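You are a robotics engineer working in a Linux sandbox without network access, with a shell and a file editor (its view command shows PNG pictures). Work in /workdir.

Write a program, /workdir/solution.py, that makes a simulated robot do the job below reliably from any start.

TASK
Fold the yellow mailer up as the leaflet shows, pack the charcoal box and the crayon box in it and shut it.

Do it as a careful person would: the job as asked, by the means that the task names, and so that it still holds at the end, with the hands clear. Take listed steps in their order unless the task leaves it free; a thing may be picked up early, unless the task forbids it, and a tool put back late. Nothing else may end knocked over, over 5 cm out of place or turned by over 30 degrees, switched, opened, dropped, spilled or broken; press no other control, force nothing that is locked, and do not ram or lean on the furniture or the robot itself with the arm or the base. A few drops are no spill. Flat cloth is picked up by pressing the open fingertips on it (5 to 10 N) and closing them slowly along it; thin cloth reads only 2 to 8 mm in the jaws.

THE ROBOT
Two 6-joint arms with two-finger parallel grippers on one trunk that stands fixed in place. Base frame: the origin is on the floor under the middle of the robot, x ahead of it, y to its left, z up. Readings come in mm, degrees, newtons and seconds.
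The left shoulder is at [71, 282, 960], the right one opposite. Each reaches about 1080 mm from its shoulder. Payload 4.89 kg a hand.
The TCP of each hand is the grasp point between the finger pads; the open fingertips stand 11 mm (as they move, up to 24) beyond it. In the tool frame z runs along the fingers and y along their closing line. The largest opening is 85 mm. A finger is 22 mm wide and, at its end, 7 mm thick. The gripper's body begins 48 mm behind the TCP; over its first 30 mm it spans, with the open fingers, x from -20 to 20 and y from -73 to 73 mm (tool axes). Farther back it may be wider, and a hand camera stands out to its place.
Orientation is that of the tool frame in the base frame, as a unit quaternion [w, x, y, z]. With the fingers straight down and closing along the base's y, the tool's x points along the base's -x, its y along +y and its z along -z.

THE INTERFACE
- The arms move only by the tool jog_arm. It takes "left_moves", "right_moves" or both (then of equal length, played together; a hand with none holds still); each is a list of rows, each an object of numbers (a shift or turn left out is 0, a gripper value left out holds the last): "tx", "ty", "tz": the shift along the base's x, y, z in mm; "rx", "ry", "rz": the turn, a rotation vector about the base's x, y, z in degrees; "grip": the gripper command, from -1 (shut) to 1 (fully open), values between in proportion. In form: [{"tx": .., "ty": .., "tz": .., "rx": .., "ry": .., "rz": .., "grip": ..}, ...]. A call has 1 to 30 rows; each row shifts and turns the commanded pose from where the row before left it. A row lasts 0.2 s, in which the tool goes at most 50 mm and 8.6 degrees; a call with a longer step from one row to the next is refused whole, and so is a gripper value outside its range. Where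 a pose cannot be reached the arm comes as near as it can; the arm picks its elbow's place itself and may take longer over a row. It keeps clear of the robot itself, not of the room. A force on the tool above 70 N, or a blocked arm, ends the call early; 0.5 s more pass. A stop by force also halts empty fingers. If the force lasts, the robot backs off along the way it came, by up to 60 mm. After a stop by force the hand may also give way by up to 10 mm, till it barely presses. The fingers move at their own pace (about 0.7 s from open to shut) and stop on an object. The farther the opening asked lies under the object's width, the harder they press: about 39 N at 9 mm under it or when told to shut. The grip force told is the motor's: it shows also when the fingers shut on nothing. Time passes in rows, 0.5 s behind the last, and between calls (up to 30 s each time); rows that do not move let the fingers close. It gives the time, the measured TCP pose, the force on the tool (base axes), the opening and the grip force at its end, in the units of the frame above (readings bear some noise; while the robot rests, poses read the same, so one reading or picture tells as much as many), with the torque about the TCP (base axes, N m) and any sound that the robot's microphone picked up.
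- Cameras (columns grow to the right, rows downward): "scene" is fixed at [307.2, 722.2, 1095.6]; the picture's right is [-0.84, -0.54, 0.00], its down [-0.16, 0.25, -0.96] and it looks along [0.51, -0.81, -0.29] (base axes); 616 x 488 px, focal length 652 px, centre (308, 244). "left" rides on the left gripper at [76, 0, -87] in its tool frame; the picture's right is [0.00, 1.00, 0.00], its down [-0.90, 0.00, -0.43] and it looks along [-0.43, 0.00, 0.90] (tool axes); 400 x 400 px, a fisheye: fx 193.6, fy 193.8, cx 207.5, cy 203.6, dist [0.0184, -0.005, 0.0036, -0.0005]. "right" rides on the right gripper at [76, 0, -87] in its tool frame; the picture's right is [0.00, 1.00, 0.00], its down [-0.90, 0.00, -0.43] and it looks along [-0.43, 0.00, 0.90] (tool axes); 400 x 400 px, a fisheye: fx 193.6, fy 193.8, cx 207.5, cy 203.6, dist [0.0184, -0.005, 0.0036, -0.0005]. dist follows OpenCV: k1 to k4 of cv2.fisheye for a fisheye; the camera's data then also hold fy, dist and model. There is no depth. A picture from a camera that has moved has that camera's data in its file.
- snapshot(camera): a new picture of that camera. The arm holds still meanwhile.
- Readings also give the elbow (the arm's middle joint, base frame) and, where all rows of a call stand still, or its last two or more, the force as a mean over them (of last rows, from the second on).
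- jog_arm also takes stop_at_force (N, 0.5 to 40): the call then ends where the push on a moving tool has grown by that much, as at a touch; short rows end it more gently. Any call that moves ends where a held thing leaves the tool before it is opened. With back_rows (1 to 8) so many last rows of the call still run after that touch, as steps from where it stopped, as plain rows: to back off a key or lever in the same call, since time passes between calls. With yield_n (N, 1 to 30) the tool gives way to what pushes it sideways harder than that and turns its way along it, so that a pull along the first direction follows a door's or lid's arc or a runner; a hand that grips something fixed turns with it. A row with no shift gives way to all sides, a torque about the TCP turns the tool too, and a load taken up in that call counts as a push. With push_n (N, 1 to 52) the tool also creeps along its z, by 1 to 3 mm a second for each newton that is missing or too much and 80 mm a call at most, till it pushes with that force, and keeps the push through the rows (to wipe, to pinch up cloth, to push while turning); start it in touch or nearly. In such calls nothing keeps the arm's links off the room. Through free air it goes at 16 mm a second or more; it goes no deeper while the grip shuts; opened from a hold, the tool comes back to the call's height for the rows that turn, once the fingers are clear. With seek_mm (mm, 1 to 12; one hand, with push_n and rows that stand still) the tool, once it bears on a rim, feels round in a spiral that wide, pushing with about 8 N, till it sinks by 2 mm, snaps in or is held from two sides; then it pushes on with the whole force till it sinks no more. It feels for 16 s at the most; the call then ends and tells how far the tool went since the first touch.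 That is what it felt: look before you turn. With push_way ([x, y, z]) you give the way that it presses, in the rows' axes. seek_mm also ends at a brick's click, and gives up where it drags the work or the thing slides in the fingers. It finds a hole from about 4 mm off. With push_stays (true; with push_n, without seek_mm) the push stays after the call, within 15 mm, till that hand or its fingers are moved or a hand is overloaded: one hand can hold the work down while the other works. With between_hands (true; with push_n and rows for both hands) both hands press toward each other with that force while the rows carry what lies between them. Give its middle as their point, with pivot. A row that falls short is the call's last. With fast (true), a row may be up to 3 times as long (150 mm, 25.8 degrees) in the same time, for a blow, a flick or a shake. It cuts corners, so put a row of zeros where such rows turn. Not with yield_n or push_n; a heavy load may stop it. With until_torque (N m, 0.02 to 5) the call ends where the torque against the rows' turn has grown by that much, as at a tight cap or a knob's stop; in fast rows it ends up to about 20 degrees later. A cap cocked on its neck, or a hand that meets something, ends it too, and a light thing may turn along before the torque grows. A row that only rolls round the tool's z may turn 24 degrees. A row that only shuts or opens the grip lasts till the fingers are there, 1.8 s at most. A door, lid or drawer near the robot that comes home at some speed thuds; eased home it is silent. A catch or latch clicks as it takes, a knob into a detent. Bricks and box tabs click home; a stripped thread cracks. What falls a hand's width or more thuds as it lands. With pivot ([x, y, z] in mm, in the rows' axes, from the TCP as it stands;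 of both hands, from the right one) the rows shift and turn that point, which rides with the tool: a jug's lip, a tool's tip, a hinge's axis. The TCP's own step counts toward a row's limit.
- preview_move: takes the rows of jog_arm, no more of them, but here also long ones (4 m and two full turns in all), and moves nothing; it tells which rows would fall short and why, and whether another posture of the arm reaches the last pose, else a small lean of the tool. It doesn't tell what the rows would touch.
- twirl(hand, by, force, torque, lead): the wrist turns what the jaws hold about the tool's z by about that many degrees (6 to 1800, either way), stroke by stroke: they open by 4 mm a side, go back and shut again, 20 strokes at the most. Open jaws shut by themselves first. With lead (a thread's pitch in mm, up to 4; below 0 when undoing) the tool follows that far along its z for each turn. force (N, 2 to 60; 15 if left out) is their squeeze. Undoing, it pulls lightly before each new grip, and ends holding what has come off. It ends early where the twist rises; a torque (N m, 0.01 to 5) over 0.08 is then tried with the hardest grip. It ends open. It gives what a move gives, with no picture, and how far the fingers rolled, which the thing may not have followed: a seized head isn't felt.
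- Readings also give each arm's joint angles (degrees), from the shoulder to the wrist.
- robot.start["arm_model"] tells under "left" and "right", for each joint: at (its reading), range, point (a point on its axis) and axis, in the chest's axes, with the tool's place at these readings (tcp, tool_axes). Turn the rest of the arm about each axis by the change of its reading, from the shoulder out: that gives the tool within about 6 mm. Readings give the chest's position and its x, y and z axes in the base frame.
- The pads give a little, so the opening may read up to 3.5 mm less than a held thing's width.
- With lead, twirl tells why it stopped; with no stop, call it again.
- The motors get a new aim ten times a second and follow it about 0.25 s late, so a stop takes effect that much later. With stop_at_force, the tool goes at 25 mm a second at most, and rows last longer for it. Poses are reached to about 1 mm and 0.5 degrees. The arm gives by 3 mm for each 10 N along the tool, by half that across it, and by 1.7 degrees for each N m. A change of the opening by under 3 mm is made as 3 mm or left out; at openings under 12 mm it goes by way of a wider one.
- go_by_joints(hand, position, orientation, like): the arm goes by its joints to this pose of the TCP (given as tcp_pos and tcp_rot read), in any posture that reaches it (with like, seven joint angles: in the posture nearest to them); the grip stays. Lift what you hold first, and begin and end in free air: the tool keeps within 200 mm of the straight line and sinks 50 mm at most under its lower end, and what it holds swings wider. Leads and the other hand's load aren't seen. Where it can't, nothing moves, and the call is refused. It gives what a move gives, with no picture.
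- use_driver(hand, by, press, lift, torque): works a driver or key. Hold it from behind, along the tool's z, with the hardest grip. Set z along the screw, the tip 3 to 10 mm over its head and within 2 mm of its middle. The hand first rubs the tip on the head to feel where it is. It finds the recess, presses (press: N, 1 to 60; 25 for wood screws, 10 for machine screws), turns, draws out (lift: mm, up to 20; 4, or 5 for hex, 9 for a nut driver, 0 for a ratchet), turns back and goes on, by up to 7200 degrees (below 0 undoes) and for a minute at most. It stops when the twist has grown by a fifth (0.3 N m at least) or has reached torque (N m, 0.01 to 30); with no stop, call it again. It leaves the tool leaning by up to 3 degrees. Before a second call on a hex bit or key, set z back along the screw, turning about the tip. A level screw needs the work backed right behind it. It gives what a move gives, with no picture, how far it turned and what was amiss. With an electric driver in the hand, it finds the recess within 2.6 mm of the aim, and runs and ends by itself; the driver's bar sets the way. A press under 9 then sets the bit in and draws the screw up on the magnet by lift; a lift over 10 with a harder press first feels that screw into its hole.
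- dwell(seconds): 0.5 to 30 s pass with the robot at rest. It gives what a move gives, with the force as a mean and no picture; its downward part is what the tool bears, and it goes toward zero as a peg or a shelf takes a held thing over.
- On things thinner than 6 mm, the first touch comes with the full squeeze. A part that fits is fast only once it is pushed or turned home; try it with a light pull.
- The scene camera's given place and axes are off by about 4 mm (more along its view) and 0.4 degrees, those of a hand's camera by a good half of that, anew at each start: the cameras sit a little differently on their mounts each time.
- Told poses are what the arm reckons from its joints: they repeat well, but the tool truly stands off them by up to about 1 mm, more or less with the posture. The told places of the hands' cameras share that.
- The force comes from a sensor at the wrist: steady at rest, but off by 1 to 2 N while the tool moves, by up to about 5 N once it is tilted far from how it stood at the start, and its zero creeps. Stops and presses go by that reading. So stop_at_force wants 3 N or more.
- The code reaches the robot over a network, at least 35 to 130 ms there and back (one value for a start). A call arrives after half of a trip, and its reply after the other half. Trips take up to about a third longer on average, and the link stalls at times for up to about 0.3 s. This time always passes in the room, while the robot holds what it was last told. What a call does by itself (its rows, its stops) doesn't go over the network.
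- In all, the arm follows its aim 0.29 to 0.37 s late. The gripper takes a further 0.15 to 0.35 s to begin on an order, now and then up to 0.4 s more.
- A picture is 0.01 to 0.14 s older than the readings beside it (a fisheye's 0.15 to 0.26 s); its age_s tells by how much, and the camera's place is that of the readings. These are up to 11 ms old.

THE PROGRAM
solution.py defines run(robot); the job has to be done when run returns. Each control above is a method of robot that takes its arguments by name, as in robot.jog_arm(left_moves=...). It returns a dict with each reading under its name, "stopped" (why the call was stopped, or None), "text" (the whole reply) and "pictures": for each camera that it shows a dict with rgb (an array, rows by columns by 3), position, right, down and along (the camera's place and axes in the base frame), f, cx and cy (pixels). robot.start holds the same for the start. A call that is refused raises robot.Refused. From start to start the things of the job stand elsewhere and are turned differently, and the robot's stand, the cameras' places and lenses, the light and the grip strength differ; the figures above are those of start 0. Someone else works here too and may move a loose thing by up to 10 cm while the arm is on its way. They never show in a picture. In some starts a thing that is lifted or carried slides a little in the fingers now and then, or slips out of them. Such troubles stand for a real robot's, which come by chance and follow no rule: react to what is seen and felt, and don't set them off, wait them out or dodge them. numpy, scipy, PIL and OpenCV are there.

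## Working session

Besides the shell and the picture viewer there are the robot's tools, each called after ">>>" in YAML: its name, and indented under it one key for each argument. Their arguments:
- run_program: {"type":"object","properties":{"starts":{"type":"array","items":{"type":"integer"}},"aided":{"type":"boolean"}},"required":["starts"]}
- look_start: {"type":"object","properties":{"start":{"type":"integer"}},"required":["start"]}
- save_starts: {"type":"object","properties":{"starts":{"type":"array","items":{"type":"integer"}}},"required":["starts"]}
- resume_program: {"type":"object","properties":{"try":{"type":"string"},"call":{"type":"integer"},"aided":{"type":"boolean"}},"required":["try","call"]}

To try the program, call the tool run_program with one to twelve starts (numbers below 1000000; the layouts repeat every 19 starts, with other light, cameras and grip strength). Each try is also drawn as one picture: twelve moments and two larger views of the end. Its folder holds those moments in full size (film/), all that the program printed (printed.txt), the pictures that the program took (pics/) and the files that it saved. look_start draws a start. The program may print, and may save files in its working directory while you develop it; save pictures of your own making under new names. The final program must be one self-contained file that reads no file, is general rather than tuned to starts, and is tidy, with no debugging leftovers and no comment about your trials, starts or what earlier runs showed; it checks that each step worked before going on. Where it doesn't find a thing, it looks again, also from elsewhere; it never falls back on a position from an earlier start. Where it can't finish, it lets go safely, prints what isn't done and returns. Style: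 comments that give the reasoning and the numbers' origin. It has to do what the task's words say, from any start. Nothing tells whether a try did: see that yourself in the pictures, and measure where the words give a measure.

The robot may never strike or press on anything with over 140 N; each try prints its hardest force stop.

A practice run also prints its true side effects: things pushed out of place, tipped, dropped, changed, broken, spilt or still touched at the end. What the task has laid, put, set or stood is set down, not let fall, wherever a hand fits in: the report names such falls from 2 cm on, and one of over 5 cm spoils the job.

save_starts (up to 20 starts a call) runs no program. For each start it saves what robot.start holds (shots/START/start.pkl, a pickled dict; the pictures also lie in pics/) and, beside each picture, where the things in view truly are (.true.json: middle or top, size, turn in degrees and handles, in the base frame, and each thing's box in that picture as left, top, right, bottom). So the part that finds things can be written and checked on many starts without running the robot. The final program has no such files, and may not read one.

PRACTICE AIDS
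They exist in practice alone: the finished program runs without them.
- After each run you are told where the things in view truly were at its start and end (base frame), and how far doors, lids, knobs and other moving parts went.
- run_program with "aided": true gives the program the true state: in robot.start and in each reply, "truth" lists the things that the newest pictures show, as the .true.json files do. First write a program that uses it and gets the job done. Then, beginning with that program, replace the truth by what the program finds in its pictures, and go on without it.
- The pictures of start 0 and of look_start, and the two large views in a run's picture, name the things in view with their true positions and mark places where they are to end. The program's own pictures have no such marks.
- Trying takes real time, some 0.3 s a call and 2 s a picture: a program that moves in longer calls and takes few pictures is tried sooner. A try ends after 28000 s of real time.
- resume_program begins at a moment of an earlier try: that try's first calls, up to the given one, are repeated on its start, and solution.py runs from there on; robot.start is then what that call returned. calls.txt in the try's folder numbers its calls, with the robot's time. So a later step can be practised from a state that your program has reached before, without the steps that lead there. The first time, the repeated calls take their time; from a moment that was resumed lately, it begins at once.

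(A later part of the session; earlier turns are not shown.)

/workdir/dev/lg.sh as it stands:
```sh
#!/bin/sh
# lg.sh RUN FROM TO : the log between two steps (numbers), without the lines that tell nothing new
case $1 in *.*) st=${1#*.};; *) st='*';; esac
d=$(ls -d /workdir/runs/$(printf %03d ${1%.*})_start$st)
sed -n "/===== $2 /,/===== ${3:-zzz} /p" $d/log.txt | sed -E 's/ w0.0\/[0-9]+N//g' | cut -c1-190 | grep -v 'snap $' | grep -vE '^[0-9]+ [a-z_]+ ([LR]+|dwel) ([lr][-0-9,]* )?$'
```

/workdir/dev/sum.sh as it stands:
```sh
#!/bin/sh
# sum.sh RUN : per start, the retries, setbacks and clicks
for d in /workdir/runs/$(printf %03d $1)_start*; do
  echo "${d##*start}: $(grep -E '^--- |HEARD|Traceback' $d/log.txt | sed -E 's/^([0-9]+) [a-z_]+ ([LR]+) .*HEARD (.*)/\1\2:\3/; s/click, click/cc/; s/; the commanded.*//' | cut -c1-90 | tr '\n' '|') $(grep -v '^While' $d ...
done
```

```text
truly, at the start (base frame, mm): yellow mailer middle [674.0, 23.0, 741.0], turned -91.0 degrees; charcoal box middle [793.0, 271.0, 748.0], turned 59.0 degrees; yellow mailer inside top [678.0, 23.0, 743.0], turned -91.0 degrees; crayon box middle [806.0, -187.0, 748.0], turned -43.0 degrees; yellow mailer left inner wall middle [677.0, 212.0, 741.0], turned to 0.0 degrees (shut 90.0, open 0.0); yellow mailer right inner wall middle [672.0, -165.0, 741.0], turned to 0.0 degrees (shut 90.0, open 0.0); yellow mailer left wall top middle [676.0, 179.0, 741.0], turned to 0.0 degrees (shut 90.0, open 0.0); yellow mailer right wall top middle [672.0, -132.0, 741.0], turned to 0.0 degrees (shut 90.0, open 0.0); yellow mailer right outer wall middle [673.0, -98.0, 741.0], turned to -0.0 degrees (shut 90.0, open 0.0); yellow mailer left outer wall middle [676.0, 145.0, 741.0], turned to -0.0 degrees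 (shut 90.0, open 0.0); yellow mailer left front ear middle [593.0, 136.0, 741.0], turned to -0.0 degrees (shut 90.0, open 0.0); yellow mailer right front ear middle [590.0, -87.0, 741.0], turned to -0.0 degrees (shut 90.0, open 0.0); yellow mailer right back ear middle [756.0, -89.0, 741.0], turned to 0.0 degrees (shut 90.0, open 0.0); yellow mailer left back ear middle [759.0, 134.0, 741.0], turned to 0.0 degrees (shut 90.0, open 0.0); yellow mailer right lid wing middle [841.0, -81.0, 741.0], turned to 0.0 degrees (shut 90.0, open 0.0); yellow mailer front wall middle [590.0, 24.0, 741.0], turned to 0.0 degrees (shut 90.0, open 0.0)
truly, at the end (base frame, mm): yellow mailer right wall top middle [658.0, -86.0, 803.0], turned to 80.7 degrees (shut 90.0, open 0.0); yellow mailer left wall top middle [661.0, 89.0, 803.0], turned to 84.7 degrees (shut 90.0, open 0.0); yellow mailer right outer wall middle [658.0, -90.0, 772.0], turned to 89.6 degrees (shut 90.0, open 0.0); yellow mailer left outer wall middle [661.0, 92.0, 772.0], turned to 89.6 degrees (shut 90.0, open 0.0); yellow mailer right inner wall middle [658.0, -83.0, 774.0], turned to 98.6 degrees (shut 90.0, open 0.0); yellow mailer left inner wall middle [661.0, 85.0, 773.0], turned to 94.6 degrees (shut 90.0, open 0.0); yellow mailer right lid wing middle [659.0, -75.0, 778.0], turned to 98.6 degrees (shut 90.0, open 0.0); yellow mailer left lid wing middle [662.0, 78.0, 778.0], turned to 96.7 degrees (shut 90.0, open 0.0); yellow mailer lid middle [660.0, 1.0, 800.0], turned to 91.3 degrees (shut 90.0, open 0.0); yellow mailer front wall middle [605.0, 2.0, 772.0], turned to 89.2 degrees (shut 90.0, open 0.0)
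truly, parts that move: yellow mailer left inner wall turns from 90 (shut) to 0 (open) degrees: 0 at the start, 0 to 111.3 on the way, 94.6 at the end; yellow mailer right inner wall turns from 90 (shut) to 0 (open) degrees: 0 at the start, 0 to 110.1 on the way, 98.6 at the end; yellow mailer left wall top turns from 90 (shut) to 0 (open) degrees: 0 at the start, -1 to 86 on the way, 84.7 at the end; yellow mailer right wall top turns from 90 (shut) to 0 (open) degrees: 0 at the start, -0.6 to 99.1 on the way, 80.7 at the end; yellow mailer right outer wall turns from 90 (shut) to 0 (open) degrees: -0 at the start, -0 to 90.4 on the way, 89.6 at the end; yellow mailer left outer wall turns from 90 (shut) to 0 (open) degrees: -0 at the start, -0 to 92.2 on the way, 89.6 at the end; yellow mailer left front ear turns from 90 (shut) to 0 (open) degrees: -0 at the start, -9.5 to 153.9 on the way, 89.5 at the end; yellow mailer right front ear turns from 90 (shut) to 0 (open) degrees: -0 at the start, -9.5 to 149.2 on the way, 89.5 at the end
While trying to put the crayon box aside: stopped in row 13 (right hand): the force on the tool passed its limit at 86 N (the readings are from after the stop); the commanded pose is now the measured one
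The mailer is folded, packed and shut.
calls 360 real 1160s step 15 again {0: 2}

start 17: the program ran to its end; ended at 897 s after 392 calls; force stops 0; side effects: none; picture: runs/041_start17/film.png
truly, at the start (base frame, mm): yellow mailer middle [760.0, 2.0, 741.0], turned 64.0 degrees; charcoal box middle [684.0, 341.0, 748.0], turned 85.0 degrees; yellow mailer inside top [756.0, 4.0, 743.0], turned 64.0 degrees; crayon box middle [792.0, -284.0, 748.0], turned -12.0 degrees; yellow mailer left inner wall middle [676.0, -167.0, 741.0], turned to 0.0 degrees (shut 90.0, open 0.0); yellow mailer right lid wing middle [655.0, 168.0, 741.0], turned to 0.0 degrees (shut 90.0, open 0.0); yellow mailer left back ear middle [636.0, -61.0, 741.0], turned to 0.0 degrees (shut 90.0, open 0.0); yellow mailer left wall top middle [691.0, -137.0, 741.0], turned to 0.0 degrees (shut 90.0, open 0.0); yellow mailer left lid wing middle [564.0, -15.0, 741.0], turned to 0.0 degrees (shut 90.0, open 0.0); yellow mailer left outer wall middle [706.0, -107.0, 741.0], turned to -0.0 degrees (shut 90.0, open 0.0); yellow mailer right back ear middle [735.0, 139.0, 741.0], turned to 0.0 degrees (shut 90.0, open 0.0); yellow mailer tuck flap middle [539.0, 112.0, 741.0], turned to -0.0 degrees (shut 90.0, open 0.0); yellow mailer lid middle [610.0, 76.0, 741.0], turned to -0.0 degrees (shut 90.0, open 0.0); yellow mailer left front ear middle [785.0, -135.0, 741.0], turned to -0.0 degrees (shut 90.0, open 0.0); yellow mailer right inner wall middle [843.0, 171.0, 741.0], turned to 0.0 degrees (shut 90.0, open 0.0); yellow mailer back wall middle [684.0, 40.0, 741.0], turned to -0.0 degrees (shut 90.0, open 0.0)
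truly, at the end (base frame, mm): yellow mailer right wall top middle [661.0, -90.0, 803.0], turned to 79.8 degrees (shut 90.0, open 0.0); yellow mailer left wall top middle [654.0, 85.0, 803.0], turned to 82.2 degrees (shut 90.0, open 0.0); yellow mailer right outer wall middle [661.0, -94.0, 772.0], turned to 89.6 degrees (shut 90.0, open 0.0); yellow mailer left outer wall middle [654.0, 88.0, 772.0], turned to 89.6 degrees (shut 90.0, open 0.0); yellow mailer right inner wall middle [661.0, -86.0, 774.0], turned to 99.4 degrees (shut 90.0, open 0.0); yellow mailer right lid wing middle [661.0, -79.0, 778.0], turned to 96.8 degrees (shut 90.0, open 0.0); yellow mailer left inner wall middle [654.0, 81.0, 773.0], turned to 97.1 degrees (shut 90.0, open 0.0); yellow mailer left lid wing middle [656.0, 74.0, 778.0], turned to 97.1 degrees (shut 90.0, open 0.0); yellow mailer lid middle [658.0, -3.0, 800.0], turned to 91.3 degrees (shut 90.0, open 0.0); yellow mailer front wall middle [603.0, -5.0, 772.0], turned to 89.2 degrees (shut 90.0, open 0.0); leaflet middle [1041.0, -71.0, 873.0], turned -106.0 degrees
truly, parts that move: yellow mailer left inner wall turns from 90 (shut) to 0 (open) degrees: 0 at the start, 0 to 112.3 on the way, 97.1 at the end; yellow mailer right lid wing turns from 90 (shut) to 0 (open) degrees: 0 at the start, -19.7 to 167.3 on the way, 96.8 at the end; yellow mailer left back ear turns from 90 (shut) to 0 (open) degrees: 0 at the start, -0.8 to 156.2 on the way, 89.5 at the end; yellow mailer left wall top turns from 90 (shut) to 0 (open) degrees: 0 at the start, -1.1 to 83.6 on the way, 82.2 at the end; yellow mailer left lid wing turns from 90 (shut) to 0 (open) degrees: 0 at the start, 0 to 167.5 on the way, 97.1 at the end; yellow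 mailer left outer wall turns from 90 (shut) to 0 (open) degrees: -0 at the start, -0 to 91.5 on the way, 89.6 at the end; yellow mailer right back ear turns from 90 (shut) to 0 (open) degrees: 0 at the start, -11 to 151.7 on the way, 89.5 at the end; yellow mailer tuck flap turns from 90 (shut) to 0 (open) degrees: -0 at the start, -0.3 to 109.7 on the way, 88.2 at the end
The mailer is folded, packed and shut.
calls 392 real 1273s step 15 again {}

start 18: the program ran to its end; ended at 817 s after 358 calls; force stops 0; side effects: none; picture: runs/041_start18/film.png
truly, at the start (base frame, mm): yellow mailer middle [684.0, -36.0, 741.0], turned -66.0 degrees; charcoal box middle [699.0, 319.0, 748.0], turned 85.0 degrees; yellow mailer inside top [687.0, -34.0, 743.0], turned -66.0 degrees; crayon box middle [868.0, -338.0, 748.0], turned -64.0 degrees; yellow mailer left inner wall middle [608.0, 137.0, 741.0], turned to 0.0 degrees (shut 90.0, open 0.0); yellow mailer left wall top middle [621.0, 107.0, 741.0], turned to 0.0 degrees (shut 90.0, open 0.0); yellow mailer left back ear middle [715.0, 100.0, 741.0], turned to 0.0 degrees (shut 90.0, open 0.0); yellow mailer left outer wall middle [635.0, 76.0, 741.0], turned to -0.0 degrees (shut 90.0, open 0.0); yellow mailer right front ear middle [652.0, -171.0, 741.0], turned to -0.0 degrees (shut 90.0, open 0.0); yellow mailer front wall middle [606.0, -70.0, 741.0], turned to 0.0 degrees (shut 90.0, open 0.0); yellow mailer left lid wing middle [796.0, 125.0, 741.0], turned to 0.0 degrees (shut 90.0, open 0.0); yellow mailer left front ear middle [563.0, 33.0, 741.0], turned to -0.0 degrees (shut 90.0, open 0.0); yellow mailer right outer wall middle [732.0, -147.0, 741.0], turned to -0.0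 degrees (shut 90.0, open 0.0); yellow mailer right wall top middle [746.0, -178.0, 741.0], turned to 0.0 degrees (shut 90.0, open 0.0); yellow mailer right inner wall middle [759.0, -208.0, 741.0], turned to 0.0 degrees (shut 90.0, open 0.0); yellow mailer back wall middle [761.0, -2.0, 741.0], turned to -0.0 degrees (shut 90.0, open 0.0)
truly, at the end (base frame, mm): yellow mailer middle [653.0, -5.0, 741.0], turned -88.0 degrees; yellow mailer right wall top middle [656.0, -93.0, 803.0], turned to 80.9 degrees (shut 90.0, open 0.0); yellow mailer left wall top middle [649.0, 82.0, 803.0], turned to 84.5 degrees (shut 90.0, open 0.0); yellow mailer right outer wall middle [657.0, -96.0, 772.0], turned to 89.6 degrees (shut 90.0, open 0.0); yellow mailer left outer wall middle [649.0, 86.0, 772.0], turned to 89.6 degrees (shut 90.0, open 0.0); yellow mailer right inner wall middle [656.0, -89.0, 774.0], turned to 98.3 degrees (shut 90.0, open 0.0); yellow mailer left inner wall middle [650.0, 79.0, 773.0], turned to 94.8 degrees (shut 90.0, open 0.0); yellow mailer left lid wing middle [651.0, 71.0, 778.0], turned to 97.0 degrees (shut 90.0, open 0.0); yellow mailer lid middle [653.0, -5.0, 800.0], turned to 91.3 degrees (shut 90.0, open 0.0); yellow mailer tuck flap middle [602.0, -7.0, 771.0], turned to 88.2 degrees (shut 90.0, open 0.0); yellow mailer front wall middle [599.0, -7.0, 772.0], turned to 89.2 degrees (shut 90.0, open 0.0)
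truly, parts that move: yellow mailer left inner wall turns from 90 (shut) to 0 (open) degrees: 0 at the start, 0 to 110.6 on the way, 94.8 at the end; yellow mailer left wall top turns from 90 (shut) to 0 (open) degrees: 0 at the start, 0 to 85.8 on the way, 84.5 at the end; yellow mailer left back ear turns from 90 (shut) to 0 (open) degrees: 0 at the start, -0.9 to 153.1 on the way, 89.5 at the end; yellow mailer left outer wall turns from 90 (shut) to 0 (open) degrees: -0 at the start, -0 to 91.1 on the way, 89.6 at the end; yellow mailer right front ear turns from 90 (shut) to 0 (open) degrees: -0 at the start, -8.9 to 150.9 on the way, 89.5 at the end; yellow mailer front wall turns from 90 (shut) to 0 (open) degrees: 0 at the start, 0 to 139.2 on the way, 89.2 at the end; yellow mailer left lid wing turns from 90 (shut) to 0 (open) degrees: 0 at the start, 0 to 167.3 on the way, 97 at the end; yellow mailer left front ear turns from 90 (shut) to 0 (open) degrees: -0 at the start, -8.9 to 152.7 on the way, 89.5 at the end
The mailer is folded, packed and shut.
calls 358 real 1105s step 15 again {}
```

```bash
cd /workdir; dev/sum.sh 41; dev/lg.sh 41.16 0 1 | cut -c1-150
```

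```text
0: 203L:cc|248R:cc| The mailer is folded, packed and shut.
1: --- AGAIN roll in the left wall|206L:cc|252R:cc| The mailer is folded, packed and shut.
10: --- AGAIN roll in the left wall|--- AGAIN roll in the left wall|--- AGAIN roll in the left wall| Stopped, as could not roll in the left wall. Not done: roll 
11: 178L:cc|223R:cc| The mailer is folded, packed and shut.
12: --- AGAIN roll in the left wall|--- AGAIN roll in the left wall| Stopped, as the mailer does not look as it should. Not done:
13: 185L:cc|228R:cc| The mailer is folded, packed and shut.
15: 186L:cc|239R:cc| The mailer is folded, packed and shut.
16: --- SETBACK stopped in row 13 (right hand): the force on the tool passed its limit at 86 N|--- AGAIN put the crayon box aside|191L:cc|237R:cc| The mailer is folded, packed and shut.
17: 222L:cc|268R:cc| The mailer is folded, packed and shut.
18: 188L:cc|235R:cc| The mailer is folded, packed and shut.
7: 179L:cc|224R:cc| The mailer is folded, packed and shut.
9: 188L:cc|233R:cc| The mailer is folded, packed and shut.
===== 0 put the crayon box aside 4
5 pick R lid=0 tuck=0
   FIT crayon 0.99 806.7,-188.0,136.8 err 0.7,-1.0,-0.2
10 pick R w48.1/19N cr=806,-187,750,-43
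11 pick R w48.1/19N cr=806,-187,759,-43
12 put_aside R cr=705,-352,748,-6 STOP stopped in row 13 (right hand): the force on the tool passed its limit at 86 N (the readin TEXT stopped in row 
--- SETBACK stopped in row 13 (right hand): the force on the tool passed its limit at 86 N (the readings are from after the stop); the commanded pose 
   FIT crayon 0.88 705.6,-352.1,174.0 err 0.6,-0.1,-0.0
--- AGAIN put the crayon box aside
   FIT crayon 0.95 706.0,-352.0,173.7 err 1.0,0.0,-0.3
21 pick R w48.1/17N cr=706,-351,750,-7
22 pick R w48.1/17N cr=706,-351,759,-7
23 put_aside R w48.1/17N cr=689,-380,759,0,t1
24 set_down R w48.1/17N cr=689,-380,749,0 STOP stopped in row 6 (right hand): the force on the tool changed by as much as was asked; the 
25 set_down R cr=689,-380,748,0
   FIT crayon 0.90 689.8,-379.7,0.1 err 0.8,0.3,0.1
===== 1 put the charcoal box aside 27
```

```bash
cd /workdir && dev/lg.sh 41.12 8 9 | sed -E 's/ (ch|cr)=[-0-9,t]+//g; s/ STOP stopped in (row [0-9]+).*: (the held|the force).*/ STOP \2/' | cut -c1-120 | head -48
```

```text
===== 8 roll in the left wall 159
160 curl_in L l-4,1,2 r2,-3,24 Lo=28
161 curl_in L l-4,2,2 r2,-4,24 Li=22 Lo=71 Lt=5
162 curl_in L l-6,1,3 r2,-4,25 Lbe=96 Lfe=98 Li=26 Lo=91 Lt=9
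163 curl_in L l-6,1,7 r2,-4,24 Lbe=104 Lfe=107 Li=35 Lo=92 Lt=15
164 curl_in L w23.7/2N l-3,1,8 r2,-3,24 Lbe=94 Lfe=95 Li=39 Lo=91 Lt=40
165 curl_in L w24.4/4N l-4,0,10 r2,-3,24 Lbe=90 Lfe=90 Lo=90 Lt=62
166 curl_in L w20.7/12N l-6,3,2 r2,-3,24 Lbe=89 Lfe=89 Li=95 Lo=88 Lt=52
167 curl_in L r2,-3,24 F=82 Lbe=90 Lfe=90 Li=91 Lo=90 Lt=62 Ltab=56,10.2
168 roll_side L w26.9/3N l-4,0,8 r3,-1,24 @=647,3,-90 Lbe=94 Lfe=95 Li=99 Lo=91 Lt=59 Ltab=61,7.7
169 roll_side L w22.8/4N l-4,1,7 r3,-2,24 Lbe=93 Lfe=94 Li=103 Ltab=66,6.0
170 roll_side L w19.1/2N l-3,2,1 r3,-2,24 Lbe=92 Lfe=93 Li=107 Ltab=70,4.9
171 roll_side L w15.2/3N l-4,1,-4 r3,-2,24 Lbe=91 Lfe=92 Li=112 Lt=60 Ltab=76,3.9
172 roll_side L w14.7/2N r3,-2,24 Lbe=90 Lfe=90 Li=115 Lo=90 Lt=58 Ltab=77,4.1 STOP the held
173 roll_side L w10.8/2N l-1,-3,-3 r3,-2,24 Li=119 Ltab=82,3.5
174 roll_side L w9.2/18N l-3,-2,-4 r3,-2,24 Li=120 Lt=60 Ltab=84,3.4
175 roll_side L w9.2/13N l-4,-3,8 r3,-1,24 Li=119 Ltab=84,3.3
176 roll_side L w9.2/14N l-5,-3,14 r2,0,23 Lt=61 Ltab=85,3.2
177 roll_side L w9.7/13N l-6,-1,15 r2,-1,25 Li=118 Ltab=84,3.2
178 roll_side L w9.7/14N l-6,-1,22 r2,-1,25 Li=117 Lt=63 Ltab=84,3.0
179 roll_side L w9.7/14N l-6,-1,33 r2,0,25 B=82 Li=112 Lt=68 Ltab=84,2.5
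180 roll_side L w9.7/14N l-7,-3,41 r2,0,24 Li=107 Lt=73 Ltab=85,1.9
181 roll_side L w9.7/15N l-2,-4,-2 r2,-1,26 Li=106 Lt=74 Ltab=85,1.8
182 roll_side L w15.6/2N l-3,0,-2 r2,-2,26 Li=108 Lt=64 Ltab=75,3.6
183 roll_side L w9.7/3N l-3,1,-4 r2,-2,26 Li=116 Lt=63 Ltab=84,3.0
184 roll_side L w9.2/29N l-5,0,6 r2,-1,26 Li=117 Ltab=85,3.0
185 roll_side L w9.2/29N l-6,-1,16 r2,-1,25 Ltab=84,3.0
186 roll_side L w9.7/29N l-6,-2,26 r2,0,25 Li=116 Lt=64 Ltab=85,3.0
187 roll_side L w9.7/29N l-7,-3,33 r2,0,24 Li=115 Lt=65 Ltab=85,2.8
188 roll_side L w9.7/30N l-8,-3,37 r2,0,25 Li=114 Lt=66 Ltab=85,2.7
189 roll_side L w9.7/31N l-8,-4,45 r2,1,24 Li=110 Lt=70 Ltab=85,2.2
190 roll_side L w9.7/31N l0,-3,-2 r2,-1,26 Li=109 Lt=71 Ltab=85,2.1
191 roll_side L r2,-2,26 B=81 Li=102 Lt=64 Ltab=70,4.8
192 roll_side L r3,-2,26 Lbe=89 Lfe=88 Li=71 Lo=51 Lt=40
   FIT mailer 0.61 649.4,0.9,270.9 err 2.4,-2.1,0.9 Lo=77(+26) Lt=100(+60) Li=100(+29)
--- AGAIN roll in the left wall
197 curl_in L l-3,1,2 r1,-1,24 
198 curl_in L l-6,2,2 r2,-1,24 Lfe=90 Li=70 Lo=90
199 curl_in L l-4,1,3 r3,-1,24 @=647,2,-90 Lbe=90 Li=76 Lt=44
200 curl_in L w33.6/2N l-3,1,2 r3,-1,24 Li=98 Lt=55 Ltab=57,10.7
201 roll_side L w27.6/2N l-6,2,8 r4,-1,24 @=648,2,-90 B=80 Lbe=94 Lfe=95 Li=103 Lo=91 Lt=54 Ltab=61,8.4
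202 roll_side L w22.8/4N l-6,3,7 r4,-1,24 B=81 Lbe=93 Lfe=93 Li=108 Lt=55 Ltab=66,6.5
203 roll_side L w19.6/3N l-4,1,2 r4,-1,24 B=80 Lbe=92 Lfe=92 Li=110 Lt=56 Ltab=70,5.3
204 roll_side L w15.2/3N l-3,1,-2 r4,-1,24 B=81 Lbe=91 Lfe=91 Li=114 Lo=90 Lt=57 Ltab=76,4.2
205 roll_side L w11.3/2N l-2,0,-4 r4,-1,24 Lbe=90 Lfe=90 Li=118 Lt=59 Ltab=82,3.5 STOP the held
206 roll_side L w11.3/2N l-2,-3,-4 r4,-1,24 
207 roll_side L w9.2/19N l-3,-2,-2 r4,-1,24 Li=120 Lt=60 Ltab=84,3.4
208 roll_side L w9.2/18N l-5,-5,8 r4,0,23 Ltab=85,3.3
```

```bash
cd /workdir && wc -l src/*.py && cat mk.py
```

```text
  109 src/a_base.py
  294 src/b_see.py
  153 src/c_arms.py
  754 src/d_job.py
 1310 total
#!/usr/bin/env python3
"""mk.py final | dev [stop_at] | resume TRY STEP [stop_at]   (steps by number; SPLIT="fn fn" logs each station)"""
import sys,glob,pickle,os
src=''.join(open(f).read() for f in sorted(glob.glob('/workdir/src/*.py')))
a=sys.argv[1:]
if a[0]!='final':
    resume=''
    if a[0]=='resume':
        t,_,st=a[1].partition('.'); d=glob.glob(f'/workdir/runs/{int(t):03d}_start{st or "*"}')[0]; m=pickle.load(open(glob.glob(d+'/**/marks.pkl',recursive=True)[0],'rb'))[int(a[2])]
        resume=m.hex(); print(d.split('/')[-1],'call',pickle.loads(m)['n']); a=a[2:]
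    src+=open('/workdir/dev/hook.py').read()+f'SPLIT={os.environ.get("SPLIT","").split()!r}\nRESUME={resume!r}\nSTOP_AT={(int(a[1]) if len(a)>1 else None)!r}\n'
compile(src,'solution.py','exec'); open('/workdir/solution.py','w').write(src)
```

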